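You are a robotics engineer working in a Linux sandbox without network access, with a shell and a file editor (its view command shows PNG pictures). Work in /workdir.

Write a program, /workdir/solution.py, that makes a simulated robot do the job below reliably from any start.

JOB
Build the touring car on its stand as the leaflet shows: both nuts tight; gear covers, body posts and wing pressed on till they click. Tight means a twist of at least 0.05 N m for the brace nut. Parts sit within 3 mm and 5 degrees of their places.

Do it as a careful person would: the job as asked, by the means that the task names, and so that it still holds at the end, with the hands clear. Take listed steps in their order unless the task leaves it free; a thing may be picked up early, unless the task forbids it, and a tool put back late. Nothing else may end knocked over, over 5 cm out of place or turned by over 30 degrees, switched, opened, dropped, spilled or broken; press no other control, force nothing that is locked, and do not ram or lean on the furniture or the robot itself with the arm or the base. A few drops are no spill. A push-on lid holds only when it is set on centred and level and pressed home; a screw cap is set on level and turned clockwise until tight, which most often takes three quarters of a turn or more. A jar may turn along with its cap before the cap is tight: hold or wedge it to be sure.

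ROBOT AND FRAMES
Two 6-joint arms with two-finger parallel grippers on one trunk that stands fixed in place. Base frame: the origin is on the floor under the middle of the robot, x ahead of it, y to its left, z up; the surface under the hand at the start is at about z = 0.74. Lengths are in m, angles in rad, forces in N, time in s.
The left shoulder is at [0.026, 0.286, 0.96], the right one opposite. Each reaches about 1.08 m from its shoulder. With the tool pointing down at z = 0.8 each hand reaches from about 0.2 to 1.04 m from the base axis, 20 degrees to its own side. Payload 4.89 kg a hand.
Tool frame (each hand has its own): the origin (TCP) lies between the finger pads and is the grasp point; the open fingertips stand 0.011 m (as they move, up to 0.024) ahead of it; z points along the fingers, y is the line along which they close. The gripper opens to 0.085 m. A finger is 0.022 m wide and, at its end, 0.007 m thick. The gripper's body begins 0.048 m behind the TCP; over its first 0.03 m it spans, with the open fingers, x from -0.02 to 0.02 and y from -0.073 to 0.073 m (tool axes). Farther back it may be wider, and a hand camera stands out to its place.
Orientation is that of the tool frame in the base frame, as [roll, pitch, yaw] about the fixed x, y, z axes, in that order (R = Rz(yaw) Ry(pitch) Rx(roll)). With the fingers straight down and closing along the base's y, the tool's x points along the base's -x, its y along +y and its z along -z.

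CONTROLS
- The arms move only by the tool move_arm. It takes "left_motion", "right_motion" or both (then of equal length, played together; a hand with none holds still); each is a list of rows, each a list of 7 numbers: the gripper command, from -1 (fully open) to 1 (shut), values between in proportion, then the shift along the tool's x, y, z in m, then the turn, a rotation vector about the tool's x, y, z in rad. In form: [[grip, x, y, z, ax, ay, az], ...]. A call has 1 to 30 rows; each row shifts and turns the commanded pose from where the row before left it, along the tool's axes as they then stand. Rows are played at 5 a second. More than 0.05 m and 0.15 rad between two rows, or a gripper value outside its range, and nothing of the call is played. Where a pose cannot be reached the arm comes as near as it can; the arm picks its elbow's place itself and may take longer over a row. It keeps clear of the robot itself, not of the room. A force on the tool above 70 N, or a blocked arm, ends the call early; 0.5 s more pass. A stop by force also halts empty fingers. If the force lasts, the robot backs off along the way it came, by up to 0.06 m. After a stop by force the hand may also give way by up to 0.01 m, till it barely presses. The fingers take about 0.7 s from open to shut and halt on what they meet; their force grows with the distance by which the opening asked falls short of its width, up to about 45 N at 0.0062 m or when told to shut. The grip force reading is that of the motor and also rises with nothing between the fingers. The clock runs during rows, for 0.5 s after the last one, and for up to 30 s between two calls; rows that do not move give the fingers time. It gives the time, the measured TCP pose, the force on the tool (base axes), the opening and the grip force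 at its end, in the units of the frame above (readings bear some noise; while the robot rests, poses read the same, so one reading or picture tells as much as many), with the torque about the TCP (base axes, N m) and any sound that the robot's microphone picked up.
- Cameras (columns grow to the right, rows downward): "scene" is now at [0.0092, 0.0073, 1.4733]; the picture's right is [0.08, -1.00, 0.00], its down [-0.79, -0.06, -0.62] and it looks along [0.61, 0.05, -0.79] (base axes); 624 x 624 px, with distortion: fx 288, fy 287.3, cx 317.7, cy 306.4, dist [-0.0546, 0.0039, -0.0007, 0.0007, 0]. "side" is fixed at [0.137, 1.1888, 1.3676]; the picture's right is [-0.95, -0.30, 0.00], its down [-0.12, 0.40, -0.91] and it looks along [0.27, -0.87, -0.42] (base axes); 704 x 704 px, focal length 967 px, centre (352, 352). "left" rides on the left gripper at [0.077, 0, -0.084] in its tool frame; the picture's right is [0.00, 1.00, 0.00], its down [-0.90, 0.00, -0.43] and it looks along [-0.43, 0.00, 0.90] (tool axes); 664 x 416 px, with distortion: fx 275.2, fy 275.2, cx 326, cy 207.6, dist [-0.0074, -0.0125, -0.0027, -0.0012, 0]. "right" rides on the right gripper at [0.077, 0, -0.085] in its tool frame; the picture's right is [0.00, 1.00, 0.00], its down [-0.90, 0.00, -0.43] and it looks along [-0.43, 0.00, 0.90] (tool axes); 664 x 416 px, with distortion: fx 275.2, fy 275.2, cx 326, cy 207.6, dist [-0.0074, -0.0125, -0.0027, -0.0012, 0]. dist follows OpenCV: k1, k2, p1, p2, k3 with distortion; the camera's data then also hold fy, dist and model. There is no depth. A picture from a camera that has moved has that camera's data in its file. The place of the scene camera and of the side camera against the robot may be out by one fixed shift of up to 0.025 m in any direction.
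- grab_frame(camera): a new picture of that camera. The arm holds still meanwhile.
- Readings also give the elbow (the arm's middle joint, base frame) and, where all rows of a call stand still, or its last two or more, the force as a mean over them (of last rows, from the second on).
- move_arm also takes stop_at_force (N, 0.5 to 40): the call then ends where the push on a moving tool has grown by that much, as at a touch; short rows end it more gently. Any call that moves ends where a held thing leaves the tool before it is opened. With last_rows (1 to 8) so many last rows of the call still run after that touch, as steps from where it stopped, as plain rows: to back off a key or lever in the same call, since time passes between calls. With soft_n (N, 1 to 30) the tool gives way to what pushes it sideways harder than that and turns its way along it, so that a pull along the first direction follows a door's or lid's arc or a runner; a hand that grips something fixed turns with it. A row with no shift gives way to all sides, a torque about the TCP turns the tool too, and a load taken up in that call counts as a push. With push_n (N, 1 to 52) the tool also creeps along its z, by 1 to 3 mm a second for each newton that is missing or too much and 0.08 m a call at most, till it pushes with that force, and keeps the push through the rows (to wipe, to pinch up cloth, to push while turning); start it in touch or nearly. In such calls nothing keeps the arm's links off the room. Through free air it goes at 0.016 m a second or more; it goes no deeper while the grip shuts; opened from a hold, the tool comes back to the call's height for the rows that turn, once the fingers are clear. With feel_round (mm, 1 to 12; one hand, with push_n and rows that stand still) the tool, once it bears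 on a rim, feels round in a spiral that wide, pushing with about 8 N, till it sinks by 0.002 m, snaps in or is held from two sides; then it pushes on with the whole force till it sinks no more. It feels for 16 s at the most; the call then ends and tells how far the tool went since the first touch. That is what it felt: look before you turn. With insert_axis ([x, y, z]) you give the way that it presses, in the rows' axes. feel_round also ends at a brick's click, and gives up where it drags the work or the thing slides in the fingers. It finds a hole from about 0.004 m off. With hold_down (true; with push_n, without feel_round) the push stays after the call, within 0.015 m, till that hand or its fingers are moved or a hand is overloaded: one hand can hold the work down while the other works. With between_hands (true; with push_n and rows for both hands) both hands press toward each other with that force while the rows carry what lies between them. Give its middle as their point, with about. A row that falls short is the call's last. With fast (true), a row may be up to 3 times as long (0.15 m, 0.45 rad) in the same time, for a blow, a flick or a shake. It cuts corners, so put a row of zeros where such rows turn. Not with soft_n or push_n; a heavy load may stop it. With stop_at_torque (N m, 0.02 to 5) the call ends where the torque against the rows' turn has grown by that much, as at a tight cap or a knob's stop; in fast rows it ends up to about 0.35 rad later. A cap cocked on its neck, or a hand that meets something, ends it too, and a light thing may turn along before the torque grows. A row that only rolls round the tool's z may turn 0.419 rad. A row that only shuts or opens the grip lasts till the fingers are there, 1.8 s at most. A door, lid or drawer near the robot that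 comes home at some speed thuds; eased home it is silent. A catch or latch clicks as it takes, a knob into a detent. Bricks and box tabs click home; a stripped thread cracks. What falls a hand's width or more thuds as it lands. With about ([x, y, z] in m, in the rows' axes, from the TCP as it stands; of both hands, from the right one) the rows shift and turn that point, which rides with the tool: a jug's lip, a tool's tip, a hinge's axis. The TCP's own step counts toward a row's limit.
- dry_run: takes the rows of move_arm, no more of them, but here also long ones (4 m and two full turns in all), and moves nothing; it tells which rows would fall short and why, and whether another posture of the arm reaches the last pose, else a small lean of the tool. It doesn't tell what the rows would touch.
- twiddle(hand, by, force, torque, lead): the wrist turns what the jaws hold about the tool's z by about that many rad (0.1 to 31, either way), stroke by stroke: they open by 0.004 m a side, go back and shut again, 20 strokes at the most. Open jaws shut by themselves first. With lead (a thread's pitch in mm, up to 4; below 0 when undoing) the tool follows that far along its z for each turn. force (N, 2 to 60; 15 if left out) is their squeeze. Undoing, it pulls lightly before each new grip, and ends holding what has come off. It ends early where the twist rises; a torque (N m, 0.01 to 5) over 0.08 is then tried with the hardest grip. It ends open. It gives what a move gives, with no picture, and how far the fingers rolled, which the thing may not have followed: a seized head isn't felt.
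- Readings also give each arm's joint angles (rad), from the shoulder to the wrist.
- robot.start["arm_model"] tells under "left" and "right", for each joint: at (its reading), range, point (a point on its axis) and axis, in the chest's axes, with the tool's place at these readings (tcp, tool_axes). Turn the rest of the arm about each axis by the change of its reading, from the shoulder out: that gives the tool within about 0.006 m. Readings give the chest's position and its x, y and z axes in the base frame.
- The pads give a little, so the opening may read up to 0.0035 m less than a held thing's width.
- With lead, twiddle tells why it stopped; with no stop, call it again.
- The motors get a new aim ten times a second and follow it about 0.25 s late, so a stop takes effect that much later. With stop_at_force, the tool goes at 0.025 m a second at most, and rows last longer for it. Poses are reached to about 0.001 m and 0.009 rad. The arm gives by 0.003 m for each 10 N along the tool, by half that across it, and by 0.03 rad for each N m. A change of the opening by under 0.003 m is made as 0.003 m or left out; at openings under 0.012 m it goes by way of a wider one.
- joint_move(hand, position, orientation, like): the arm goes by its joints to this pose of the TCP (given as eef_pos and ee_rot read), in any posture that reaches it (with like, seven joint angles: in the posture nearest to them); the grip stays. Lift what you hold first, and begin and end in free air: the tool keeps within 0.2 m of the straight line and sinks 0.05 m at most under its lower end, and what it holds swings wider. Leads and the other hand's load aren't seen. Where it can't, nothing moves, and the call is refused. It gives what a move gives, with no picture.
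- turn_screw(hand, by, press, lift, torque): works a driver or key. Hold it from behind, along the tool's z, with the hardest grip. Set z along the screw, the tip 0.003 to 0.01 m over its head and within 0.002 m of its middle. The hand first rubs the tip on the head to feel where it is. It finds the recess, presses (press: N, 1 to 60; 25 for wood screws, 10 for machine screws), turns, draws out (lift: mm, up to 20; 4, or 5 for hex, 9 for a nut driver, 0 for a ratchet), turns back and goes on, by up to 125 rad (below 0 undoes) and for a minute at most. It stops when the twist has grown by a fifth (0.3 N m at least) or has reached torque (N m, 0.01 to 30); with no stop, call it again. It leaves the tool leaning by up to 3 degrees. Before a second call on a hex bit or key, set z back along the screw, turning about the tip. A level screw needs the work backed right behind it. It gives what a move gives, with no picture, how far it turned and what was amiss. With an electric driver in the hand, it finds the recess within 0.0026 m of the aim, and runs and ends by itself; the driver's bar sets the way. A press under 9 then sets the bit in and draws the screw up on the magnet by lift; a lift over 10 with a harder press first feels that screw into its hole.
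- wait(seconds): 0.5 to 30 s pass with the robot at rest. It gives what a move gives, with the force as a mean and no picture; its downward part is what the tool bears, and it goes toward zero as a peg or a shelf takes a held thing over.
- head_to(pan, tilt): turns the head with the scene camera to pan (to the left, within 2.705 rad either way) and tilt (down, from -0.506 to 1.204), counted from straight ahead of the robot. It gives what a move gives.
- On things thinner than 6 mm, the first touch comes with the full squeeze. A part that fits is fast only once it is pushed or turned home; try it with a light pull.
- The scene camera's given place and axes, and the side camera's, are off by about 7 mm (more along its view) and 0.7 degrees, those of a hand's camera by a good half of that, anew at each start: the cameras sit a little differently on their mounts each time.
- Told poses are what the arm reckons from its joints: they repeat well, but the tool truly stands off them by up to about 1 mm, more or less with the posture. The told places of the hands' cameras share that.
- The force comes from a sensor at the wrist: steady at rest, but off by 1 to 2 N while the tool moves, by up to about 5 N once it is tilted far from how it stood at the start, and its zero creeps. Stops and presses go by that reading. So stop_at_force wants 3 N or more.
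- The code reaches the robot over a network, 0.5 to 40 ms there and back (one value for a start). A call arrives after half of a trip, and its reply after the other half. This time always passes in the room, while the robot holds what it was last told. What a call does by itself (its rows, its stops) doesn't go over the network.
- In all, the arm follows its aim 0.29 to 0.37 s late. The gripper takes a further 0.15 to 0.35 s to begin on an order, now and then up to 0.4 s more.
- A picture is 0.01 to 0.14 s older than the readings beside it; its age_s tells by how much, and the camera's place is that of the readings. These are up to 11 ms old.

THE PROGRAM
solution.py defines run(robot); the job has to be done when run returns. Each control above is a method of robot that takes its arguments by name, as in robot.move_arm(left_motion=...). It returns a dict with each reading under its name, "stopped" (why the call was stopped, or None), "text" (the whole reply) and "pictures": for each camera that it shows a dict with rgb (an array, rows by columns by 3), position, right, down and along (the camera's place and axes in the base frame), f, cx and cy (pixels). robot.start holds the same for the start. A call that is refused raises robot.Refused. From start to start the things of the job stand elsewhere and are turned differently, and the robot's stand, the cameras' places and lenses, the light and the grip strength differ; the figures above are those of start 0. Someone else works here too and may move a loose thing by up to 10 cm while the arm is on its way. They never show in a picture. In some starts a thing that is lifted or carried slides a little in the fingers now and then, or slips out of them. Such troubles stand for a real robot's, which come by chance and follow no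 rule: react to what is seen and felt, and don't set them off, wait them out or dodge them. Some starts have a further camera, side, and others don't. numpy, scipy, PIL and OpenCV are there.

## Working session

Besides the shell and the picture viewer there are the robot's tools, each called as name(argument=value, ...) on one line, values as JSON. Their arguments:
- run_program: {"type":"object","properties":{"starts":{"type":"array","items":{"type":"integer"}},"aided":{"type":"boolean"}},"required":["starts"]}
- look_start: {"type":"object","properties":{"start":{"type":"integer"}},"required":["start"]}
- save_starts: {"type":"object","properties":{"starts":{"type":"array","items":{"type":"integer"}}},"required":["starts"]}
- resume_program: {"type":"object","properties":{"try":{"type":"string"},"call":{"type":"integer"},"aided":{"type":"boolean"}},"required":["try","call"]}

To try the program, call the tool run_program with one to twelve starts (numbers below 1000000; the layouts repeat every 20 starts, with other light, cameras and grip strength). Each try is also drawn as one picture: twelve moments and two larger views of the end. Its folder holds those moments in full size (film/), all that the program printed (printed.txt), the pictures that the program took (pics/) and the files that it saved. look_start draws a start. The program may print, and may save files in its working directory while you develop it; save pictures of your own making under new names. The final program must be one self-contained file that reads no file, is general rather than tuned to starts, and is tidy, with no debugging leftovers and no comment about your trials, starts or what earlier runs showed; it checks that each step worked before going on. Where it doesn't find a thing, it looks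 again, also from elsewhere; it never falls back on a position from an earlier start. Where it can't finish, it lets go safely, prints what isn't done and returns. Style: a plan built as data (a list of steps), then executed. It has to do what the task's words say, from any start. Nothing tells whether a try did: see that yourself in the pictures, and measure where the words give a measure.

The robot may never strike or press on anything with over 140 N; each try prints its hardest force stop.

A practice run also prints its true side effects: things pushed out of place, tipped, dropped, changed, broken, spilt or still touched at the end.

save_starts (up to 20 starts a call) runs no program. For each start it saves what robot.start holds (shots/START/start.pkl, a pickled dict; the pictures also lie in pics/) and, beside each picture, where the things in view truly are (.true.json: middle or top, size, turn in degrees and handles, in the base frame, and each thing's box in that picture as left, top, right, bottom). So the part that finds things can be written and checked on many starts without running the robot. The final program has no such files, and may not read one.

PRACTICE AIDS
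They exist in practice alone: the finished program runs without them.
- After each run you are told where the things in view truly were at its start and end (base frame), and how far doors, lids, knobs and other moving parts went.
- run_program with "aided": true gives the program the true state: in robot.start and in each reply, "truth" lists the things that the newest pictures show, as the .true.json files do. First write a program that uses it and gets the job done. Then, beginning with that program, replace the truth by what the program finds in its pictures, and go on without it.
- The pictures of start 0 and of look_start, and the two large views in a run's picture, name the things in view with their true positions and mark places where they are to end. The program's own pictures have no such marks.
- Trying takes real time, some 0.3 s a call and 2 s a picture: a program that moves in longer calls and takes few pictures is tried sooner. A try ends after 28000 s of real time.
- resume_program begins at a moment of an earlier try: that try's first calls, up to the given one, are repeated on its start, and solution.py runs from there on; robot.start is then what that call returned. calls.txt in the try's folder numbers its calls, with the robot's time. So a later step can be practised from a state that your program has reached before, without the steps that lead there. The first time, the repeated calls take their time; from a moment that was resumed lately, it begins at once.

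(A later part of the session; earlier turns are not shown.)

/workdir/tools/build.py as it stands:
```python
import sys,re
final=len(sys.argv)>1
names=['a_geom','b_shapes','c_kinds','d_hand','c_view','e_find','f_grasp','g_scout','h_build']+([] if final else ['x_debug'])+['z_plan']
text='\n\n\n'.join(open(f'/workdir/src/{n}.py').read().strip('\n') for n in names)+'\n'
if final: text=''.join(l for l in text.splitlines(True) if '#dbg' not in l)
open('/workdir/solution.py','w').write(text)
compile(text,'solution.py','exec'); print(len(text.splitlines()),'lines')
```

run_program(starts=[300,301,303,304,305,306,307,308,309,310,316,319], aided=true)

```text
start 300: the program ran to its end; ended at 632 s after 290 calls; force stops 0; side effects: none; picture: runs/020_start300/film.png
truly, at the start (base frame, m): drive battery middle [0.435, 0.382, 0.757], turned -90.0 degrees; battery brace middle [0.408, 0.295, 0.759], turned 144.0 degrees; receiver middle [0.573, 0.195, 0.756], turned -167.0 degrees; steering servo middle [0.455, 0.095, 0.764], turned -114.0 degrees; speed control middle [0.413, 0.142, 0.758], turned 163.0 degrees; drive motor middle [0.434, -0.041, 0.765], turned -90.0 degrees; wheel axle middle [0.632, 0.333, 0.778], turned -90.0 degrees; wheel axle middle [0.632, -0.151, 0.778], turned -90.0 degrees; drive shaft middle [0.434, -0.176, 0.769], turned -90.0 degrees; top deck middle [0.502, 0.092, 0.762], turned -90.0 degrees; foam bumper middle [0.499, 0.324, 0.756], turned 0.0 degrees; brace nut middle [0.352, 0.43, 0.748], turned -33.0 degrees; brace nut middle [0.668, -0.321, 0.746], turned -15.0 degrees; gear cover middle [0.508, 0.421, 0.755], turned -62.0 degrees; gear cover middle [0.612, -0.294, 0.751], turned -163.0 degrees; body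 post middle [0.657, 0.453, 0.754], turned 172.0 degrees
truly, at the end (base frame, m): drive battery middle [0.435, 0.382, 0.757], turned -90.0 degrees; battery brace middle [0.407, 0.295, 0.758], turned 144.0 degrees; receiver middle [0.573, 0.195, 0.756], turned -167.0 degrees; steering servo middle [0.455, 0.095, 0.764], turned -114.0 degrees; speed control middle [0.413, 0.142, 0.758], turned 163.0 degrees; drive motor middle [0.434, -0.041, 0.765], turned -90.0 degrees; wheel axle middle [0.632, 0.333, 0.778], turned -90.0 degrees; wheel axle middle [0.632, -0.151, 0.778], turned -90.0 degrees; drive shaft middle [0.434, -0.176, 0.769], turned -90.0 degrees; top deck middle [0.502, 0.092, 0.762], turned -90.0 degrees; foam bumper middle [0.608, 0.233, 0.792], turned -23.0 degrees; brace nut middle [0.352, 0.43, 0.748], turned -33.0 degrees; brace nut middle [0.668, -0.321, 0.746], turned -15.0 degrees; gear cover middle [0.508, 0.421, 0.755], turned -62.0 degrees; gear cover middle [0.611, -0.294, 0.751], turned -163.0 degrees; body post middle [0.656, 0.453, 0.754], turned 172.0 degrees
Trying again: the fingers met something at the wing.
Trying again: the fingers met something at the wing.
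Trying again: the fingers met something at the wing.
Trying again: the fingers met something at the wing.

start 301: the program ran to its end; ended at 474 s after 223 calls; force stops 0; side effects: tourer axle0 on the floor; tourer post0 on the floor; picture: runs/020_start301/film.png
truly, at the start (base frame, m): drive battery middle [0.535, 0.182, 0.757], turned -90.0 degrees; battery brace middle [0.505, 0.079, 0.757], turned 174.0 degrees; receiver middle [0.666, -0.043, 0.756], turned 162.0 degrees; steering servo middle [0.544, -0.116, 0.764], turned 77.0 degrees; speed control middle [0.55, -0.169, 0.758], turned 148.0 degrees; drive motor middle [0.534, -0.241, 0.765], turned -90.0 degrees; wheel axle middle [0.732, 0.133, 0.778], turned -90.0 degrees; wheel axle middle [0.732, -0.351, 0.778], turned -90.0 degrees; drive shaft middle [0.534, -0.376, 0.769], turned -90.0 degrees; top deck middle [0.602, -0.108, 0.762], turned -90.0 degrees; foam bumper middle [0.599, 0.124, 0.756], turned 0.0 degrees; brace nut middle [0.476, 0.129, 0.746], turned -18.0 degrees; brace nut middle [0.598, -0.526, 0.746], turned 50.0 degrees; gear cover middle [0.837, 0.264, 0.751], turned -178.0 degrees; gear cover middle [0.662, -0.484, 0.752], turned -159.0 degrees; body post middle [0.637, 0.246, 0.754], turned 155.0 degrees
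truly, at the end (base frame, m): drive battery middle [0.535, 0.182, 0.757], turned -90.0 degrees; battery brace middle [0.504, 0.081, 0.754], turned 175.0 degrees; receiver middle [0.666, -0.043, 0.756], turned 162.0 degrees; steering servo middle [0.544, -0.116, 0.764], turned 77.0 degrees; speed control middle [0.55, -0.169, 0.758], turned 148.0 degrees; drive motor middle [0.534, -0.241, 0.765], turned -90.0 degrees; wheel axle middle [0.046, 0.615, 0.03], turned -20.0 degrees; wheel axle middle [0.732, -0.351, 0.778], turned -90.0 degrees; drive shaft middle [0.534, -0.376, 0.769], turned -90.0 degrees; top deck middle [0.6, -0.109, 0.767], turned -91.0 degrees; foam bumper middle [0.58, 0.154, 0.761], turned 75.0 degrees; brace nut middle [0.476, 0.129, 0.746], turned -18.0 degrees; brace nut middle [0.598, -0.526, 0.746], turned 50.0 degrees; gear cover middle [0.837, 0.264, 0.751], turned -178.0 degrees; gear cover middle [0.662, -0.485, 0.752], turned -160.0 degrees; body post middle [-0.325, 0.568, 0.007], turned -54.0 degrees

start 303: the program ran to its end; ended at 364 s after 151 calls; force stops 0; side effects: none; picture: runs/020_start303/film.png
truly, at the start (base frame, m): drive battery middle [0.615, 0.316, 0.757], turned -10.0 degrees; battery brace middle [0.619, 0.15, 0.754], turned 177.0 degrees; receiver middle [0.779, -0.083, 0.756], turned 56.0 degrees; steering servo middle [0.749, 0.016, 0.764], turned -17.0 degrees; speed control middle [0.616, 0.006, 0.758], turned 30.0 degrees; drive motor middle [0.634, -0.091, 0.765], turned -90.0 degrees; wheel axle middle [0.832, 0.283, 0.778], turned -90.0 degrees; wheel axle middle [0.832, -0.201, 0.778], turned -90.0 degrees; drive shaft middle [0.634, -0.226, 0.769], turned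 -90.0 degrees; top deck middle [0.702, 0.042, 0.762], turned -90.0 degrees; foam bumper middle [0.72, 0.306, 0.756], turned -177.0 degrees; brace nut middle [0.811, 0.421, 0.746], turned 109.0 degrees; brace nut middle [0.667, -0.358, 0.746], turned -82.0 degrees; gear cover middle [0.663, 0.421, 0.752], turned -168.0 degrees; gear cover middle [0.872, -0.374, 0.747], turned -119.0 degrees; body post middle [0.938, 0.404, 0.746], turned 180.0 degrees
truly, at the end (base frame, m): drive battery middle [0.615, 0.316, 0.757], turned -10.0 degrees; battery brace middle [0.619, 0.15, 0.754], turned 177.0 degrees; receiver middle [0.779, -0.083, 0.756], turned 56.0 degrees; steering servo middle [0.749, 0.016, 0.764], turned -17.0 degrees; speed control middle [0.616, 0.006, 0.758], turned 30.0 degrees; drive motor middle [0.634, -0.091, 0.765], turned -90.0 degrees; wheel axle middle [0.832, 0.283, 0.778], turned -90.0 degrees; wheel axle middle [0.832, -0.201, 0.778], turned -90.0 degrees; drive shaft middle [0.634, -0.226, 0.769], turned -90.0 degrees; top deck middle [0.702, 0.042, 0.762], turned -90.0 degrees; foam bumper middle [0.712, 0.13, 0.808], turned -63.0 degrees; brace nut middle [0.811, 0.421, 0.746], turned 109.0 degrees; brace nut middle [0.667, -0.358, 0.746], turned -82.0 degrees; gear cover middle [0.663, 0.422, 0.752], turned -168.0 degrees; gear cover middle [0.872, -0.374, 0.747], turned -119.0 degrees; body post middle [0.938, 0.404, 0.746], turned 180.0 degrees

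start 304: the program crashed; ended at 318 s after 138 calls; force stops 0; side effects: tourer bumper is still touched; picture: runs/020_start304/film.png
truly, at the start (base frame, m): drive battery middle [0.43, 0.264, 0.757], turned 96.0 degrees; battery brace middle [0.435, 0.157, 0.762], turned -90.0 degrees; receiver middle [0.59, -0.16, 0.756], turned 175.0 degrees; steering servo middle [0.547, -0.133, 0.764], turned -38.0 degrees; speed control middle [0.428, -0.037, 0.758], turned 6.0 degrees; drive motor middle [0.434, -0.141, 0.765], turned -90.0 degrees; wheel axle middle [0.632, 0.233, 0.778], turned -90.0 degrees; wheel axle middle [0.632, -0.251, 0.778], turned -90.0 degrees; drive shaft middle [0.434, -0.276, 0.769], turned -90.0 degrees; top deck middle [0.502, -0.008, 0.762], turned -90.0 degrees; foam bumper middle [0.499, 0.224, 0.756], turned 0.0 degrees; brace nut middle [0.504, 0.32, 0.754], turned 123.0 degrees; brace nut middle [0.511, -0.322, 0.754], turned 110.0 degrees; gear cover middle [0.682, 0.314, 0.755], turned -90.0 degrees; gear cover middle [0.689, -0.37, 0.755], turned -102.0 degrees; body post middle [0.588, 0.334, 0.754], turned -176.0 degrees
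truly, at the end (base frame, m): drive battery middle [0.43, 0.264, 0.757], turned 96.0 degrees; battery brace middle [0.435, 0.157, 0.762], turned -90.0 degrees; receiver middle [0.59, -0.16, 0.756], turned 175.0 degrees; steering servo middle [0.547, -0.133, 0.764], turned -38.0 degrees; speed control middle [0.428, -0.037, 0.758], turned 6.0 degrees; drive motor middle [0.434, -0.141, 0.765], turned -90.0 degrees; wheel axle middle [0.632, 0.27, 0.778], turned -91.0 degrees; wheel axle middle [0.632, -0.251, 0.778], turned -90.0 degrees; drive shaft middle [0.434, -0.276, 0.769], turned -90.0 degrees; top deck middle [0.505, -0.008, 0.762], turned -88.0 degrees; foam bumper middle [0.437, 0.033, 0.806], turned 131.0 degrees; brace nut middle [0.504, 0.32, 0.754], turned 123.0 degrees; brace nut middle [0.511, -0.322, 0.754], turned 110.0 degrees; gear cover middle [0.681, 0.322, 0.755], turned -88.0 degrees; gear cover middle [0.689, -0.37, 0.755], turned -102.0 degrees; body post middle [0.587, 0.334, 0.754], turned -176.0 degrees
Traceback (most recent call last):
  File "solution.py", line 2131, in run
    builder.leave()
    ~~~~~~~~~~~~~^^
  File "solution.py", line 2010, in leave
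    self.recover(hand)
    ~~~~~~~~~~~~^^^^^^
  File "solution.py", line 1902, in recover
    return self.lay_down(hand, target, opening)
           ~~~~~~~~~~~~~^^^^^^^^^^^^^^^^^^^^^^^
  File "solution.py", line 1807, in lay_down
    self.travel(hand, shifted(target, 15 * Z) @ inverse(hand.load.pose))
    ~~~~~~~~~~~^^^^^^^^^^^^^^^^^^^^^^^^^^^^^^^^^^^^^^^^^^^^^^^^^^^^^^^^^
  File "solution.py", line 1548, in travel
    raise Trouble(f'the {hand.side} hand met something on its way down', goal)
<run_path>.Trouble: the left hand met something on its way down

start 305: the program ran to its end; ended at 1101 s after 554 calls; force stops 0; side effects: none; picture: runs/020_start305/film.png
truly, at the start (base frame, m): drive battery middle [0.568, 0.204, 0.757], turned 178.0 degrees; battery brace middle [0.477, 0.103, 0.754], turned -141.0 degrees; receiver middle [0.617, 0.001, 0.756], turned -169.0 degrees; steering servo middle [0.485, -0.099, 0.764], turned -90.0 degrees; speed control middle [0.502, -0.174, 0.758], turned 116.0 degrees; drive motor middle [0.484, -0.241, 0.765], turned -90.0 degrees; wheel axle middle [0.682, 0.133, 0.778], turned -90.0 degrees; wheel axle middle [0.682, -0.351, 0.778], turned -90.0 degrees; drive shaft middle [0.484, -0.376, 0.769], turned -90.0 degrees; top deck middle [0.552, -0.108, 0.762], turned -90.0 degrees; foam bumper middle [0.549, 0.124, 0.756], turned 0.0 degrees; brace nut middle [0.573, 0.246, 0.754], turned -95.0 degrees; brace nut middle [0.732, -0.469, 0.754], turned -164.0 degrees; gear cover middle [0.649, 0.247, 0.755], turned -60.0 degrees; gear cover middle [0.65, -0.507, 0.747], turned 131.0 degrees; body post middle [0.704, 0.266, 0.746], turned -90.0 degrees
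truly, at the end (base frame, m): drive battery middle [0.568, 0.204, 0.757], turned 178.0 degrees; battery brace middle [0.477, 0.103, 0.754], turned -141.0 degrees; receiver middle [0.617, 0.001, 0.756], turned -169.0 degrees; steering servo middle [0.485, -0.099, 0.764], turned -90.0 degrees; speed control middle [0.502, -0.174, 0.758], turned 116.0 degrees; drive motor middle [0.484, -0.241, 0.765], turned -90.0 degrees; wheel axle middle [0.682, 0.133, 0.778], turned -90.0 degrees; wheel axle middle [0.682, -0.351, 0.778], turned -90.0 degrees; drive shaft middle [0.484, -0.376, 0.769], turned -90.0 degrees; top deck middle [0.552, -0.108, 0.762], turned -90.0 degrees; foam bumper middle [0.657, 0.046, 0.781], turned -97.0 degrees; brace nut middle [0.573, 0.246, 0.754], turned -95.0 degrees; brace nut middle [0.732, -0.469, 0.754], turned -164.0 degrees; gear cover middle [0.649, 0.247, 0.755], turned -60.0 degrees; gear cover middle [0.65, -0.507, 0.747], turned 131.0 degrees; body post middle [0.704, 0.266, 0.746], turned -90.0 degrees
Trying again: the wing is not in its seat.
Trying again: the wing is not in its seat.
Trying again: the wing is not in its seat.
Trying again: the fingers did not close well on the wing.
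Trying again: the wing is not in its seat.
Trying again: the wing is not in its seat.
Trying again: the wing is not in its seat.
Trying again: the wing is not in its seat.
Trying again: the wing is not in its seat.
Trying again: the fingers can not get at the wing.
Trying again: the fingers did not close well on the wing.

start 306: the program ran to its end; ended at 716 s after 323 calls; force stops 0; side effects: none; picture: runs/020_start306/film.png
truly, at the start (base frame, m): drive battery middle [0.485, 0.232, 0.757], turned -90.0 degrees; battery brace middle [0.485, 0.107, 0.762], turned -90.0 degrees; receiver middle [0.624, 0.083, 0.756], turned 77.0 degrees; steering servo middle [0.457, -0.042, 0.764], turned 39.0 degrees; speed control middle [0.508, -0.125, 0.758], turned -146.0 degrees; drive motor middle [0.484, -0.191, 0.765], turned -90.0 degrees; wheel axle middle [0.682, 0.183, 0.778], turned -90.0 degrees; wheel axle middle [0.682, -0.301, 0.778], turned -90.0 degrees; drive shaft middle [0.484, -0.326, 0.769], turned -90.0 degrees; top deck middle [0.552, -0.058, 0.762], turned -90.0 degrees; foam bumper middle [0.55, 0.174, 0.756], turned 0.0 degrees; brace nut middle [0.433, 0.321, 0.746], turned -22.0 degrees; brace nut middle [0.688, -0.431, 0.748], turned 80.0 degrees; gear cover middle [0.791, 0.269, 0.752], turned 115.0 degrees; gear cover middle [0.743, -0.371, 0.755], turned 8.0 degrees; body post middle [0.419, 0.247, 0.746], turned -168.0 degrees
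truly, at the end (base frame, m): drive battery middle [0.485, 0.232, 0.757], turned -90.0 degrees; battery brace middle [0.485, 0.107, 0.762], turned -90.0 degrees; receiver middle [0.624, 0.083, 0.756], turned 77.0 degrees; steering servo middle [0.457, -0.042, 0.764], turned 39.0 degrees; speed control middle [0.508, -0.125, 0.758], turned -146.0 degrees; drive motor middle [0.484, -0.191, 0.765], turned -90.0 degrees; wheel axle middle [0.682, 0.182, 0.778], turned -90.0 degrees; wheel axle middle [0.682, -0.302, 0.778], turned -90.0 degrees; drive shaft middle [0.484, -0.326, 0.769], turned -90.0 degrees; top deck middle [0.552, -0.058, 0.762], turned -90.0 degrees; foam bumper middle [0.583, 0.051, 0.781], turned -39.0 degrees; brace nut middle [0.433, 0.321, 0.746], turned -22.0 degrees; brace nut middle [0.688, -0.431, 0.748], turned 80.0 degrees; gear cover middle [0.791, 0.269, 0.752], turned 115.0 degrees; gear cover middle [0.743, -0.371, 0.755], turned 8.0 degrees; body post middle [0.419, 0.247, 0.746], turned -168.0 degrees
Trying again: the wing is not in its seat.
Trying again: the fingers can not get at the wing.
Trying again: the fingers can not get at the wing.
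Trying again: the fingers can not get at the wing.
Trying again: the fingers can not get at the wing.
Trying again: the fingers can not get at the wing.
Trying again: the fingers can not get at the wing.
Trying again: the fingers can not get at the wing.
Trying again: the fingers can not get at the wing.
Trying again: the fingers can not get at the wing.
Trying again: the fingers can not get at the wing.
Trying again: the fingers can not get at the wing.

start 307: the program ran to its end; ended at 884 s after 445 calls; force stops 0; side effects: tourer bumper on the floor; picture: runs/020_start307/film.png
truly, at the start (base frame, m): drive battery middle [0.635, 0.182, 0.757], turned -90.0 degrees; battery brace middle [0.615, 0.078, 0.754], turned -56.0 degrees; receiver middle [0.751, -0.134, 0.756], turned -4.0 degrees; steering servo middle [0.635, -0.1, 0.764], turned -90.0 degrees; speed control middle [0.615, -0.051, 0.758], turned -177.0 degrees; drive motor middle [0.615, -0.175, 0.762], turned -78.0 degrees; wheel axle middle [0.832, 0.133, 0.778], turned -90.0 degrees; wheel axle middle [0.832, -0.351, 0.778], turned -90.0 degrees; drive shaft middle [0.634, -0.376, 0.769], turned -90.0 degrees; top deck middle [0.702, -0.108, 0.762], turned -90.0 degrees; foam bumper middle [0.699, 0.124, 0.756], turned 0.0 degrees; brace nut middle [0.786, 0.232, 0.754], turned -22.0 degrees; brace nut middle [0.691, -0.441, 0.754], turned 10.0 degrees; gear cover middle [0.85, 0.253, 0.755], turned 51.0 degrees; gear cover middle [0.785, -0.476, 0.754], turned 127.0 degrees; body post middle [0.736, 0.247, 0.754], turned -132.0 degrees
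truly, at the end (base frame, m): drive battery middle [0.635, 0.182, 0.757], turned -90.0 degrees; battery brace middle [0.615, 0.078, 0.754], turned -56.0 degrees; receiver middle [0.751, -0.134, 0.756], turned -5.0 degrees; steering servo middle [0.635, -0.1, 0.764], turned -90.0 degrees; speed control middle [0.615, -0.051, 0.758], turned -177.0 degrees; drive motor middle [0.616, -0.175, 0.762], turned -78.0 degrees; wheel axle middle [0.832, 0.133, 0.778], turned -90.0 degrees; wheel axle middle [0.832, -0.351, 0.778], turned -90.0 degrees; drive shaft middle [0.634, -0.376, 0.769], turned -90.0 degrees; top deck middle [0.702, -0.108, 0.762], turned -90.0 degrees; foam bumper middle [0.354, 0.607, 0.008], turned 110.0 degrees; brace nut middle [0.786, 0.232, 0.754], turned -22.0 degrees; brace nut middle [0.691, -0.441, 0.754], turned 10.0 degrees; gear cover middle [0.85, 0.253, 0.755], turned 51.0 degrees; gear cover middle [0.785, -0.477, 0.754], turned 127.0 degrees; body post middle [0.737, 0.248, 0.754], turned -132.0 degrees
Trying again: the fingers did not close well on the wing.
Trying again: the fingers did not close well on the wing.
Trying again: the fingers did not close well on the wing.
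Trying again: the fingers did not close well on the wing.
Trying again: the wing is not in its seat.

start 308: the program ran to its end; ended at 1256 s after 577 calls; force stops 0; side effects: tourer chassis tipped; tourer chassis on the floor; picture: runs/020_start308/film.png
truly, at the start (base frame, m): drive battery middle [0.523, 0.293, 0.757], turned 0.0 degrees; battery brace middle [0.509, 0.255, 0.754], turned -179.0 degrees; receiver middle [0.652, 0.121, 0.756], turned -28.0 degrees; steering servo middle [0.538, 0.0, 0.764], turned -143.0 degrees; speed control middle [0.648, 0.191, 0.758], turned 88.0 degrees; drive motor middle [0.534, -0.091, 0.765], turned -90.0 degrees; wheel axle middle [0.732, 0.283, 0.778], turned -90.0 degrees; wheel axle middle [0.732, -0.201, 0.778], turned -90.0 degrees; drive shaft middle [0.534, -0.226, 0.769], turned -90.0 degrees; top deck middle [0.602, 0.042, 0.762], turned -90.0 degrees; foam bumper middle [0.6, 0.274, 0.756], turned 0.0 degrees; brace nut middle [0.518, 0.405, 0.754], turned -108.0 degrees; brace nut middle [0.683, -0.356, 0.746], turned -36.0 degrees; gear cover middle [0.578, 0.382, 0.755], turned -71.0 degrees; gear cover middle [0.649, -0.29, 0.755], turned 135.0 degrees; body post middle [0.826, 0.378, 0.754], turned 50.0 degrees
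truly, at the end (base frame, m): drive battery middle [0.523, 0.293, 0.757], turned 0.0 degrees; battery brace middle [0.509, 0.255, 0.754], turned -180.0 degrees; receiver middle [0.652, 0.121, 0.756], turned -29.0 degrees; steering servo middle [0.538, 0.0, 0.764], turned -143.0 degrees; speed control middle [0.648, 0.191, 0.758], turned 88.0 degrees; drive motor middle [0.534, -0.091, 0.765], turned -90.0 degrees; wheel axle middle [0.732, 0.282, 0.778], turned -90.0 degrees; wheel axle middle [0.734, -0.2, 0.778], turned -91.0 degrees; drive shaft middle [0.534, -0.226, 0.769], turned -90.0 degrees; top deck middle [0.602, 0.042, 0.762], turned -90.0 degrees; foam bumper middle [-0.015, 0.194, 0.054], turned 7.0 degrees; brace nut middle [0.518, 0.405, 0.754], turned -108.0 degrees; brace nut middle [0.683, -0.356, 0.746], turned -36.0 degrees; gear cover middle [0.578, 0.382, 0.755], turned -71.0 degrees; gear cover middle [0.649, -0.29, 0.755], turned 135.0 degrees; body post middle [0.826, 0.377, 0.754], turned 50.0 degrees
Trying again: the fingers did not close well on the wing.
Trying again: the fingers did not close well on the wing.
Trying again: the fingers did not close well on the wing.
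Trying again: the fingers did not close well on the wing.
Trying again: the wing is not in its seat.
Trying again: the wing is not in its seat.

start 309: the program ran to its end; ended at 688 s after 314 calls; force stops 0; side effects: none; picture: runs/020_start309/film.png
truly, at the start (base frame, m): drive battery middle [0.646, 0.311, 0.757], turned -110.0 degrees; battery brace middle [0.62, 0.09, 0.759], turned 58.0 degrees; receiver middle [0.777, 0.119, 0.756], turned 21.0 degrees; steering servo middle [0.747, -0.073, 0.764], turned -161.0 degrees; speed control middle [0.659, -0.055, 0.758], turned -116.0 degrees; drive motor middle [0.634, -0.141, 0.765], turned -90.0 degrees; wheel axle middle [0.832, 0.233, 0.778], turned -90.0 degrees; wheel axle middle [0.832, -0.251, 0.778], turned -90.0 degrees; drive shaft middle [0.634, -0.276, 0.769], turned -90.0 degrees; top deck middle [0.702, -0.008, 0.762], turned -90.0 degrees; foam bumper middle [0.7, 0.224, 0.756], turned 0.0 degrees; brace nut middle [0.812, 0.369, 0.746], turned -22.0 degrees; brace nut middle [0.741, -0.382, 0.748], turned -154.0 degrees; gear cover middle [0.882, 0.314, 0.755], turned -90.0 degrees; gear cover middle [0.803, -0.324, 0.755], turned -176.0 degrees; body post middle [0.922, 0.316, 0.754], turned -90.0 degrees
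truly, at the end (base frame, m): drive battery middle [0.646, 0.311, 0.757], turned -110.0 degrees; battery brace middle [0.62, 0.09, 0.759], turned 58.0 degrees; receiver middle [0.777, 0.119, 0.756], turned 21.0 degrees; steering servo middle [0.747, -0.073, 0.764], turned -161.0 degrees; speed control middle [0.659, -0.055, 0.758], turned -116.0 degrees; drive motor middle [0.634, -0.141, 0.765], turned -90.0 degrees; wheel axle middle [0.832, 0.232, 0.778], turned -90.0 degrees; wheel axle middle [0.832, -0.252, 0.778], turned -90.0 degrees; drive shaft middle [0.634, -0.276, 0.769], turned -90.0 degrees; top deck middle [0.702, -0.008, 0.762], turned -90.0 degrees; foam bumper middle [0.638, 0.004, 0.756], turned 134.0 degrees; brace nut middle [0.812, 0.369, 0.746], turned -22.0 degrees; brace nut middle [0.741, -0.382, 0.748], turned -154.0 degrees; gear cover middle [0.882, 0.314, 0.755], turned -90.0 degrees; gear cover middle [0.803, -0.324, 0.755], turned -176.0 degrees; body post middle [0.922, 0.315, 0.754], turned -90.0 degrees

start 310: the program ran to its end; ended at 579 s after 274 calls; force stops 0; side effects: none; picture: runs/020_start310/film.png
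truly, at the start (base frame, m): drive battery middle [0.585, 0.232, 0.757], turned -90.0 degrees; battery brace middle [0.587, 0.037, 0.759], turned 74.0 degrees; receiver middle [0.69, -0.038, 0.756], turned -10.0 degrees; steering servo middle [0.702, 0.065, 0.764], turned 173.0 degrees; speed control middle [0.576, -0.064, 0.758], turned 82.0 degrees; drive motor middle [0.584, -0.191, 0.765], turned -90.0 degrees; wheel axle middle [0.782, 0.183, 0.778], turned -90.0 degrees; wheel axle middle [0.782, -0.301, 0.778], turned -90.0 degrees; drive shaft middle [0.584, -0.326, 0.769], turned -90.0 degrees; top deck middle [0.652, -0.058, 0.762], turned -90.0 degrees; foam bumper middle [0.682, 0.26, 0.756], turned 112.0 degrees; brace nut middle [0.521, 0.149, 0.746], turned 50.0 degrees; brace nut middle [0.796, -0.476, 0.746], turned 147.0 degrees; gear cover middle [0.892, 0.308, 0.751], turned 81.0 degrees; gear cover middle [0.727, -0.483, 0.747], turned -88.0 degrees; body post middle [0.715, 0.325, 0.747], turned -17.0 degrees
truly, at the end (base frame, m): drive battery middle [0.582, 0.185, 0.757], turned -90.0 degrees; battery brace middle [0.587, 0.037, 0.759], turned 74.0 degrees; receiver middle [0.69, -0.038, 0.756], turned -10.0 degrees; steering servo middle [0.702, 0.064, 0.764], turned 173.0 degrees; speed control middle [0.576, -0.064, 0.758], turned 82.0 degrees; drive motor middle [0.584, -0.191, 0.765], turned -90.0 degrees; wheel axle middle [0.782, 0.182, 0.778], turned -90.0 degrees; wheel axle middle [0.782, -0.302, 0.778], turned -90.0 degrees; drive shaft middle [0.584, -0.326, 0.769], turned -90.0 degrees; top deck middle [0.652, -0.058, 0.762], turned -90.0 degrees; foam bumper middle [0.782, 0.098, 0.778], turned -91.0 degrees; brace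 nut middle [0.521, 0.149, 0.746], turned 50.0 degrees; brace nut middle [0.796, -0.476, 0.746], turned 147.0 degrees; gear cover middle [0.892, 0.308, 0.751], turned 82.0 degrees; gear cover middle [0.727, -0.483, 0.747], turned -88.0 degrees; body post middle [0.715, 0.325, 0.747], turned -17.0 degrees

start 316: the program ran to its end; ended at 669 s after 299 calls; force stops 0; side effects: none; picture: runs/020_start316/film.png
truly, at the start (base frame, m): drive battery middle [0.485, 0.182, 0.757], turned -90.0 degrees; battery brace middle [0.459, 0.048, 0.758], turned 153.0 degrees; receiver middle [0.757, -0.11, 0.756], turned -153.0 degrees; steering servo middle [0.462, -0.093, 0.764], turned 80.0 degrees; speed control middle [0.731, 0.085, 0.758], turned -7.0 degrees; drive motor middle [0.484, -0.241, 0.765], turned -90.0 degrees; wheel axle middle [0.673, 0.229, 0.778], turned -89.0 degrees; wheel axle middle [0.731, -0.375, 0.778], turned -2.0 degrees; drive shaft middle [0.485, -0.376, 0.769], turned -90.0 degrees; top deck middle [0.552, -0.108, 0.762], turned -90.0 degrees; foam bumper middle [0.549, 0.124, 0.756], turned 0.0 degrees; brace nut middle [0.534, 0.249, 0.754], turned 101.0 degrees; brace nut middle [0.581, -0.484, 0.746], turned 30.0 degrees; gear cover middle [0.786, 0.237, 0.753], turned -165.0 degrees; gear cover middle [0.654, -0.497, 0.751], turned 93.0 degrees; body post middle [0.479, 0.246, 0.754], turned 70.0 degrees
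truly, at the end (base frame, m): drive battery middle [0.485, 0.182, 0.757], turned -90.0 degrees; battery brace middle [0.459, 0.049, 0.757], turned 155.0 degrees; receiver middle [0.757, -0.11, 0.756], turned -153.0 degrees; steering servo middle [0.462, -0.093, 0.764], turned 80.0 degrees; speed control middle [0.731, 0.085, 0.758], turned -7.0 degrees; drive motor middle [0.484, -0.241, 0.765], turned -90.0 degrees; wheel axle middle [0.673, 0.229, 0.778], turned -89.0 degrees; wheel axle middle [0.503, -0.093, 0.778], turned 0.0 degrees; drive shaft middle [0.484, -0.376, 0.769], turned -90.0 degrees; top deck middle [0.552, -0.108, 0.762], turned -90.0 degrees; foam bumper middle [0.548, 0.116, 0.756], turned 1.0 degrees; brace nut middle [0.534, 0.249, 0.754], turned 101.0 degrees; brace nut middle [0.581, -0.484, 0.746], turned 30.0 degrees; gear cover middle [0.787, 0.237, 0.753], turned -165.0 degrees; gear cover middle [0.654, -0.497, 0.751], turned 92.0 degrees; body post middle [0.479, 0.246, 0.754], turned 70.0 degrees

start 319: the program ran to its end; ended at 355 s after 158 calls; force stops 0; side effects: tourer bumper is still touched; tourer chassis does not stay where it was left; picture: runs/020_start319/film.png
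truly, at the start (base frame, m): drive battery middle [0.478, 0.32, 0.757], turned 97.0 degrees; battery brace middle [0.593, -0.027, 0.754], turned 79.0 degrees; receiver middle [0.672, 0.218, 0.756], turned -170.0 degrees; steering servo middle [0.476, 0.217, 0.764], turned -41.0 degrees; speed control middle [0.46, 0.119, 0.758], turned -9.0 degrees; drive motor middle [0.486, -0.091, 0.765], turned -90.0 degrees; wheel axle middle [0.682, 0.283, 0.778], turned -90.0 degrees; wheel axle middle [0.699, -0.201, 0.778], turned -90.0 degrees; drive shaft middle [0.484, -0.226, 0.769], turned -90.0 degrees; top deck middle [0.552, 0.042, 0.762], turned -90.0 degrees; foam bumper middle [0.55, 0.322, 0.756], turned 152.0 degrees; brace nut middle [0.427, 0.322, 0.746], turned -27.0 degrees; brace nut middle [0.616, -0.377, 0.746], turned -169.0 degrees; gear cover middle [0.677, 0.41, 0.754], turned 177.0 degrees; gear cover middle [0.744, -0.35, 0.751], turned 125.0 degrees; body post middle [0.741, 0.419, 0.746], turned 76.0 degrees
truly, at the end (base frame, m): drive battery middle [0.478, 0.32, 0.757], turned 97.0 degrees; battery brace middle [0.593, -0.027, 0.754], turned 79.0 degrees; receiver middle [0.672, 0.219, 0.756], turned -170.0 degrees; steering servo middle [0.476, 0.217, 0.764], turned -41.0 degrees; speed control middle [0.46, 0.119, 0.758], turned -9.0 degrees; drive motor middle [0.486, -0.091, 0.765], turned -90.0 degrees; wheel axle middle [0.682, 0.283, 0.778], turned -90.0 degrees; wheel axle middle [0.699, -0.201, 0.778], turned -90.0 degrees; drive shaft middle [0.484, -0.226, 0.769], turned -90.0 degrees; top deck middle [0.552, 0.042, 0.762], turned -90.0 degrees; foam bumper middle [0.383, 0.6, 1.058], turned -82.0 degrees; brace nut middle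 [0.427, 0.322, 0.746], turned -27.0 degrees; brace nut middle [0.616, -0.377, 0.746], turned -169.0 degrees; gear cover middle [0.677, 0.411, 0.754], turned 177.0 degrees; gear cover middle [0.744, -0.35, 0.751], turned 125.0 degrees; body post middle [0.741, 0.419, 0.746], turned 76.0 degrees
```

```bash
cd /workdir; python tools/build.py; for k in 300 301 303 304 319 310; do echo == $k; grep -v "found\|calibrated\|chassis\|before grasp\|  car \| feel " runs/020_start$k/notes.txt | cut -c1-150 | head -32; done
```

```text
2119 lines
== 300
  61   148   located bumper 0.79 ([-232.0 -132.5 8.2] 0 90) (0.44 0.00)
  61   148 VARIANT 8 4 left seat c3.0 w25+4/8 tip[-1.5 -33.5 4.0] lean 0/0 pull 0
  65   158 trouble the bumper is no longer where it was
  71   169   located bumper 0.79 ([-199.0 -111.2 8.3] 0 91) (39.3 0.03)
  77   182   located bumper 0.77 ([-198.9 -110.8 8.4] 0 91) (0.46 0.00)
  77   182 VARIANT 3.50 4 left seat c3.0 w25+12/8 tip[-1.5 -33.5 4.0] lean 0/0 pull 0
  84   198     gripped 22.1 of 25 off [0.1 0.2 0.3] [0.0 -0.2 0.1] [-0.1 -0.2 -0.0]
  85   200 trouble the fingers did not close well on the bumper
  93   216   located bumper 0.77 ([-199.3 -111.5 8.3] 0 91) (0.80 0.01)
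  93   216 VARIANT 17 4 left seat c3.0 w25+12/8 tip[-1.5 -33.5 4.0] lean 0/0 pull 0
 101   233     gripped 15.6 of 25 off [-0.3 0.1 -0.6] [0.1 -0.1 0.1] [-0.2 0.1 0.1]
 104   236     load ([-0.4 -0.6 -0.0] 0.00) 0.34 72
 109   245     load ([-0.2 -0.3 -0.0] 0.00) 0.42 66
 111   249     down 12.1 off [0.1 0.1 0.1] [-0.5 -0.5] [0.1 0.1 0.6] 15.6
 112   261     felt -4.10 off [-0.5 -1.0 -1.6] [-3.1 -1.7] 22.8
 115   265    RESULT 17 4 [0.9 1.4 -0.1] 0 -90.0
 123   278   located bumper 0.65 ([-155.3 -0.0 30.7] 0 0) (1.18 0.00)
 123   278   move left aside c4.5 w25+12/10 tip[-1.5 30.0 4.0] lean 0/0 pull 0
 131   294     gripped 23.5 of 25 off [-0.1 -0.2 -0.4] [-0.2 -0.0 -0.2] [-0.3 -0.2 0.0]
 134   297     load ([0.6 -0.0 -0.0] -0.00) 0.40 118
 137   307     load ([0.5 0.4 -0.0] -0.00) 0.50 119
 142   316     laid ([56.9 -204.0 9.5] 0 135)
 149   330   located bumper 0.80 ([56.5 -203.9 8.2] 0 135) (0.41 0.01)
 149   330 VARIANT 8 9 left seat c3.0 w25+12/8 tip[-1.5 30.0 9.0] lean 0/0 pull 0
 158   350     gripped 19.7 of 25 off [-0.2 -0.9 0.3] [-0.1 -0.0 -0.2] [0.2 0.1 -0.1]
 161   352     load ([1.0 1.2 -0.0] 0.00) 0.37 106
 166   364     load ([1.1 0.7 0.0] 0.00) 0.44 118
 168   368     down 15.3 off [0.0 0.3 -0.0] [-0.7 0.1] [0.8 0.1 1.2] 19.0
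 169   392     felt -8.05 off [0.3 0.3 3.8] [-3.7 1.8] 23.5
 171   395     load ([0.2 -0.4 -0.0] -0.00) 0.25 128
 173   398     down 16.5 off [-0.2 -0.3 0.2] [-0.2 0.3] [0.6 -1.0 0.2] 23.5
 174   409     felt -7.08 off [-0.4 0.4 2.0] [-1.9 0.6] 23.5
== 301
  60   140   located bumper 0.83 ([-232.4 -132.5 9.1] 0 90) (0.68 0.00)
  60   140 VARIANT 17 4 left seat c3.0 w25+4/8 tip[-1.5 33.5 4.0] lean 0/0 pull 0
  69   160     gripped 15.9 of 25 off [-0.5 0.1 -0.3] [-0.1 -0.3 -0.0] [-0.2 0.1 1.4]
  72   163     load ([1.0 -0.1 -0.0] 0.00) 0.35 115
  77   173     load ([0.4 0.7 -0.0] -0.00) 0.27 103
  79   176     down 12.8 off [-0.4 0.3 0.1] [-1.3 -0.0] [1.2 0.4 0.9] 15.9
  80   190     felt -3.52 off [-0.1 2.0 0.6] [-4.5 -0.4] 22.9
  83   194    RESULT 17 4 [-3.9 1.4 0.7] 2 -88.0
  91   205   located bumper 0.64 ([-155.7 -3.7 32.1] 2 2) (4.18 0.06)
  91   205   move left aside c3.1 w25+7/10 tip[-1.5 -23.1 9.1] lean 17/15 pull 0
  98   220     gripped 24.9 of 25 off [0.3 -0.3 -0.4] [0.0 0.2 0.0] [-0.1 -0.6 1.1]
 101   223     load ([-0.5 -0.0 -0.0] 0.01) 0.40 103
 104   231     load ([-0.5 -0.4 -0.0] 0.01) 0.36 102
 109   240     laid ([-223.8 -127.9 10.2] 0 90)
 117   253   located bumper 0.83 ([-223.7 -128.0 8.7] 0 90) (0.64 0.01)
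 117   253 VARIANT 8 9 left seat c3.0 w25+12/8 tip[-1.5 -30.0 9.0] lean 0/0 pull 0
 123   268     gripped 19.1 of 25 off [-0.3 -0.3 -0.1] [-0.1 0.1 -0.1] [-0.2 0.2 0.9]
 126   271     load ([1.1 -0.9 -0.0] -0.00) 0.41 120
 131   280     load ([0.5 -0.9 -0.0] -0.00) 0.37 121
 133   284     down 12.1 off [0.2 0.3 -0.2] [-1.1 0.0] [0.4 0.1 1.9] 19.1
 134   292     felt -9.59 off [-1.0 0.4 -1.6] [-1.5 -0.9] 23.5
 136   295     load ([0.7 -0.8 -0.0] -0.00) 0.36 129
 138   300     down -2.29 off [-0.1 -0.1 -0.2] [-0.8 0.4] [0.1 0.1 1.3] 23.5
 141   304    RESULT 8 9 [1.0 -0.2 0.1] 2 -87.0
 149   316   located bumper 0.66 ([-156.0 -4.4 31.0] 2 3) (0.83 0.02)
 149   316   move left aside c4.5 w25+12/10 tip[-1.5 30.0 4.0] lean 2/0 pull 0
 157   333     gripped 19.1 of 25 off [0.5 0.3 -0.4] [0.0 0.1 0.2] [0.1 -1.0 0.6]
 160   336     load ([0.4 0.4 0.0] 0.00) 0.35 125
 162   343     left (heard: thud, thud, thud stopped in row 7 (left hand): the force on the tool changed by as much as was asked; the commanded pose n
 162   343 trouble the left hand met something on its way down
 167   354     load ([0.2 -0.7 -0.0] -0.00) 0.14 122
 168   356     left (stopped in row 4 (left hand): the force on the tool changed by as much as was asked; the commanded pose now lies on the row's lin
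== 303
  60   144   located bumper 0.83 ([-264.2 -112.1 8.4] 0 -87) (0.74 0.00)
  60   144 VARIANT 17 4 left seat c3.0 w25+12/8 tip[-1.5 -33.5 4.0] lean 0/0 pull 0
  67   161     gripped 15.5 of 25 off [-0.3 -0.3 0.2] [-0.1 -0.2 0.1] [0.2 0.2 1.3]
  70   164     load ([-0.0 1.0 -0.0] 0.00) 0.36 68
  75   173     load ([-0.2 0.7 -0.0] 0.00) 0.49 69
  76   176     down 12.9 off [-0.2 -0.5 0.3] [-0.9 0.0] [-0.4 1.0 1.9] 15.5
  77   187     felt -9.37 off [1.2 -0.4 -3.2] [-2.3 -0.4] 22.8
  79   190     load ([-0.5 0.4 -0.0] 0.00) 0.28 77
  81   195     down 3.05 off [-0.1 -0.3 -0.0] [-1.0 0.4] [-0.5 0.7 1.8] 22.8
  82   204     felt -4.48 off [0.1 -2.9 -0.5] [-3.6 -1.2] 22.8
  85   208    RESULT 17 4 [0.9 1.0 -1.0] 2 -91.0
  91   218   located bumper 0.69 ([-155.4 2.4 32.2] 2 -1) (1.60 0.01)
  91   218   move left aside c4.5 w25+12/10 tip[-1.5 30.0 4.0] lean 2/0 pull 0
  98   234     gripped 23.7 of 25 off [-0.5 -0.2 -0.3] [0.0 0.1 0.2] [-0.1 -0.2 0.5]
 101   237     load ([0.2 -0.1 -0.0] 0.00) 0.54 105
 104   247     load ([1.3 -0.2 -0.0] 0.00) 0.50 105
 109   256     laid ([-26.9 -203.9 9.8] 0 135)
 116   270   located bumper 0.80 ([-26.8 -203.9 8.4] 0 135) (0.36 0.00)
 116   270 VARIANT 8 9 left seat c3.0 w25+12/8 tip[-1.5 30.0 9.0] lean 0/0 pull 0
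 125   290     gripped 19.6 of 25 off [0.1 0.5 -0.0] [0.1 -0.2 0.1] [-0.1 -0.0 0.6]
 128   293     load ([0.7 -0.3 -0.0] -0.01) 0.53 105
 133   304     load ([-0.2 0.5 -0.0] -0.01) 0.50 104
 135   308     down 11.7 off [-0.1 -0.2 -0.1] [-0.7 0.6] [-0.5 0.2 1.6] 19.2
 136   316     felt -14.0 off [1.7 -0.4 2.0] [-1.2 1.6] 23.7
 138   319     load ([0.6 -0.2 -0.0] -0.00) 0.37 116
 140   323     down 9.27 off [-0.2 0.0 0.1] [-1.1 0.4] [-0.4 0.9 2.2] 23.7
 141   331     felt -16.8 off [3.1 -1.7 0.6] [-0.9 2.0] 23.7
 143   335     load ([0.4 0.1 -0.0] -0.00) 0.33 118
 145   338     down 12.0 off [-0.2 -0.2 -0.1] [-0.4 0.6] [0.4 0.7 1.5] 23.7
 146   347     felt -13.7 off [1.8 -0.2 -0.2] [-1.2 0.8] 23.7
 147   350 trouble the bumper does not go into its seat
 150   358     left (stopped in row 14 (left hand): the held thing left the tool; the commanded pose is now the measured one) [0.1 0.1 0.1]
== 304
  60   146   located bumper 0.84 ([-232.4 -132.6 8.6] 0 90) (0.24 0.00)
  60   146 VARIANT 3.50 4 left seat c3.0 w25+4/8 tip[-1.5 -33.5 4.0] lean 0/0 pull 0
  68   163     gripped 22.1 of 25 off [-0.5 -0.2 0.2] [0.0 0.0 -0.0] [0.7 -0.2 0.0]
  69   164 trouble the fingers did not close well on the bumper
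  77   177   located bumper 0.83 ([-233.1 -132.5 9.4] 0 89) (1.09 0.01)
  77   177 VARIANT 17 4 left seat c3.0 w25+4/8 tip[-1.5 -33.5 4.0] lean 0/0 pull 0
  84   193     gripped 16.5 of 25 off [0.3 -0.1 -0.2] [-0.0 0.0 0.1] [0.0 -0.1 0.2]
  87   196     load ([0.5 -0.1 -0.0] 0.00) 0.30 115
  92   205     load ([0.5 -1.2 -0.0] 0.00) 0.38 115
  94   208     down 17.6 off [0.1 -0.0 0.0] [-0.4 0.1] [0.5 0.9 0.6] 16.5
  95   219     felt -7.03 off [-0.7 1.8 -2.8] [-1.4 -1.2] 22.8
  97   222     load ([0.9 -0.8 -0.0] -0.00) 0.37 123
  99   225     down 14.9 off [0.1 -0.3 -0.2] [-0.3 -0.4] [0.3 0.0 -0.5] 22.8
 100   231     felt -13.3 off [-3.4 -0.7 -0.9] [-1.2 -1.0] 22.8
 102   235     load ([0.9 -0.7 0.0] 0.00) 0.41 122
 104   238     down 15.9 off [-0.7 0.1 -0.1] [0.6 0.1] [0.6 -0.3 -1.5] 22.8
 105   248     felt 6.13 off [-2.1 2.2 2.5] [0.8 1.7] 22.8
 108   252    RESULT 17 4 [1.5 -1.2 -4.5] 0 -90.0
 116   265   located bumper 0.61 ([-153.8 0.8 30.9] 1 0) (4.67 0.01)
 116   265   move left aside c4.6 w25+7/10 tip[-1.5 -30.0 7.0] lean 1/0 pull 0
 123   280     gripped 23.8 of 25 off [-0.4 0.3 0.1] [0.1 -0.1 -0.2] [0.3 -0.3 -0.0]
 126   283     load ([0.4 0.7 0.0] -0.00) 0.29 79
 128   293     left (stopped in row 16 (left hand): the force on the tool changed by as much as was asked; the commanded pose now lies on the row's li
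 128   293 trouble the left hand met something on its way down
 132   301     left (stopped in row 16 (left hand): the force on the tool changed by as much as was asked; the commanded pose now lies on the row's li
 132   301 trouble the left hand met something on its way down
 132   301 cpu 58.6 real 646.7
 138   318     left (stopped in row 11 (left hand): the force on the tool changed by as much as was asked; the commanded pose now lies on the row's li
== 319
  59   141   located bumper 0.86 ([-280.3 -133.8 8.5] 0 -118) (1.01 0.01)
  59   141 VARIANT 8 9 left seat c3.0 w25+12/8 tip[-1.5 30.0 9.0] lean 0/0 pull 0
  68   160     gripped 18.8 of 25 off [-0.3 0.4 0.3] [0.2 -0.0 0.1] [-0.1 -0.7 0.3]
  71   162     load ([0.7 -0.0 -0.0] 0.00) 0.51 103
  76   172     load ([1.0 0.1 -0.0] 0.00) 0.40 101
  78   175     down 15.6 off [-0.2 -0.2 0.2] [-0.2 0.6] [0.4 0.1 2.0] 18.8
  79   183     felt -8.62 off [0.6 -1.1 2.3] [-1.2 0.3] 23.6
  81   186     load ([1.0 -0.6 0.0] 0.00) 0.22 113
  83   189     down 15.2 off [-0.1 -0.2 0.0] [-0.4 0.9] [1.4 0.1 0.7] 23.6
  84   192     felt 6.22 off [-0.2 0.6 0.7] [-0.8 1.2] 23.6
  87   196    RESULT 8 9 [0.7 0.9 0.1] 0 -89.0
  95   207   located bumper 0.68 ([-155.8 -3.2 30.7] 0 1) (0.72 0.00)
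  95   207   move left aside c4.5 w25+12/10 tip[-1.5 30.0 4.0] lean 0/0 pull 0
 101   222     gripped 23.6 of 25 off [0.1 -0.5 0.4] [-0.2 -0.2 -0.1] [0.2 -1.0 0.3]
 104   224     load ([0.9 -0.8 -0.0] -0.00) 0.49 105
 107   233     load ([0.8 0.2 -0.0] 0.00) 0.59 105
 112   241     laid ([14.1 -190.8 9.7] 0 90)
 119   254   located bumper 0.78 ([14.5 -190.7 8.3] 0 90) (0.43 0.00)
 119   254 VARIANT 8 4 left seat c3.0 w25+12/8 tip[-1.5 33.5 4.0] lean 0/0 pull 0
 128   272     gripped 19.2 of 25 off [0.5 -0.0 0.0] [-0.0 -0.1 -0.2] [0.4 -0.5 0.2]
 131   274     load ([0.9 0.9 -0.0] -0.00) 0.30 104
 136   284     load ([0.6 0.4 -0.0] 0.00) 0.27 104
 138   287     down 14.3 off [-0.2 -0.0 -0.0] [-0.7 0.9] [-0.1 -0.2 -0.2] 19.2
 139   303     felt -3.75 off [-0.6 0.0 3.2] [1.1 8.6] 22.8
 141   306     load ([0.9 1.0 0.0] 0.00) 0.28 107
 143   310     down 9.43 off [-0.1 0.1 0.1] [0.0 -0.1] [0.6 -0.4 1.5] 22.8
 144   324     felt -8.43 off [0.6 -0.1 2.8] [-3.2 2.9] 22.8
 146   327     load ([1.8 -0.1 0.0] 0.00) 0.27 114
 148   332     down 4.26 off [-0.2 0.3 0.2] [0.4 -0.7] [0.1 0.2 -0.5] 22.8
 149   336     felt -7.59 off [2.0 0.2 0.7] [-0.4 -0.2] 22.8
 150   339 trouble the bumper does not go into its seat
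 153   346     short by [6.2 -0.9 4.2] (501.2 1105.6 1.02)
== 310
  59   142   located bumper 0.78 ([-318.5 -100.3 8.4] 0 -158) (0.79 0.00)
  59   142 VARIANT 8 9 left seat c3.0 w25+12/8 tip[-1.5 30.0 9.0] lean 0/0 pull 0
  68   164     gripped 18.7 of 25 off [0.3 -0.1 0.0] [-0.2 -0.0 -0.1] [0.2 0.0 -0.3]
  71   166     load ([0.5 -0.4 -0.0] -0.00) 0.42 119
  76   178     load ([-0.1 0.7 -0.0] -0.00) 0.29 119
  78   181     down 12.9 off [0.0 0.2 0.2] [-1.1 -0.5] [0.4 0.0 1.4] 18.7
  79   191     felt -8.97 off [0.6 0.1 1.2] [-2.2 -0.9] 23.8
  81   194     load ([0.7 0.4 -0.0] -0.01) 0.26 128
  83   200     down -0.14 off [-0.2 0.2 0.0] [-1.1 0.2] [-0.1 0.4 1.1] 23.8
  86   204    RESULT 8 9 [-1.3 -0.2 -0.9] 2 -89.0
  94   215   located bumper 0.65 ([-155.7 -1.0 32.4] 2 1) (0.87 0.04)
  94   215   move left aside c4.5 w25+12/10 tip[-1.5 30.0 4.0] lean 2/0 pull 0
 102   230     gripped 23.0 of 25 off [0.2 0.1 -0.1] [-0.1 0.2 -0.0] [-0.1 -1.1 1.3]
 105   233     load ([0.4 0.3 -0.0] -0.00) 0.48 122
 108   241     load ([0.7 -0.4 -0.0] 0.00) 0.58 122
 113   249     laid ([-223.4 -142.2 9.8] 0 90)
 119   260   located bumper 0.84 ([-223.2 -142.3 9.3] 0 90) (1.25 0.00)
 119   260 VARIANT 8 4 left seat c3.0 w25+12/8 tip[-1.5 33.5 4.0] lean 0/0 pull 0
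 125   275     gripped 18.7 of 25 off [0.1 -0.2 0.2] [-0.0 -0.0 -0.0] [-0.1 -0.1 -0.1]
 128   278     load ([0.3 0.6 -0.0] -0.00) 0.37 103
 133   287     load ([0.4 1.3 -0.0] -0.00) 0.35 103
 135   290     down 15.1 off [0.2 -0.1 -0.3] [-0.5 0.2] [-0.8 0.4 0.7] 18.7
 136   300     felt -11.3 off [0.5 1.1 2.3] [-2.3 0.0] 23.0
 138   304     load ([1.0 1.1 0.0] -0.00) 0.28 124
 140   309     down 0.45 off [0.2 0.1 -0.0] [-0.7 -1.5] [-0.1 -0.5 -0.1] 23.0
 143   313    RESULT 8 4 [-2.6 -0.6 1.4] 2 -89.0
 151   325   located bumper 0.65 ([-157.3 -3.2 36.7] 3 1) (2.91 0.02)
 151   325   move left aside c3.1 w25+12/10 tip[-1.5 -23.1 9.1] lean 17/15 pull 0
 158   340     gripped 25.0 of 25 off [0.5 0.3 0.2] [0.1 -0.1 0.2] [-0.6 -0.0 0.1]
 161   342     load ([-0.4 0.2 0.0] 0.01) 0.40 132
 164   351     load ([-0.4 -0.7 0.0] 0.01) 0.44 131
 169   359     laid ([-224.1 -134.8 10.3] 0 90)
```

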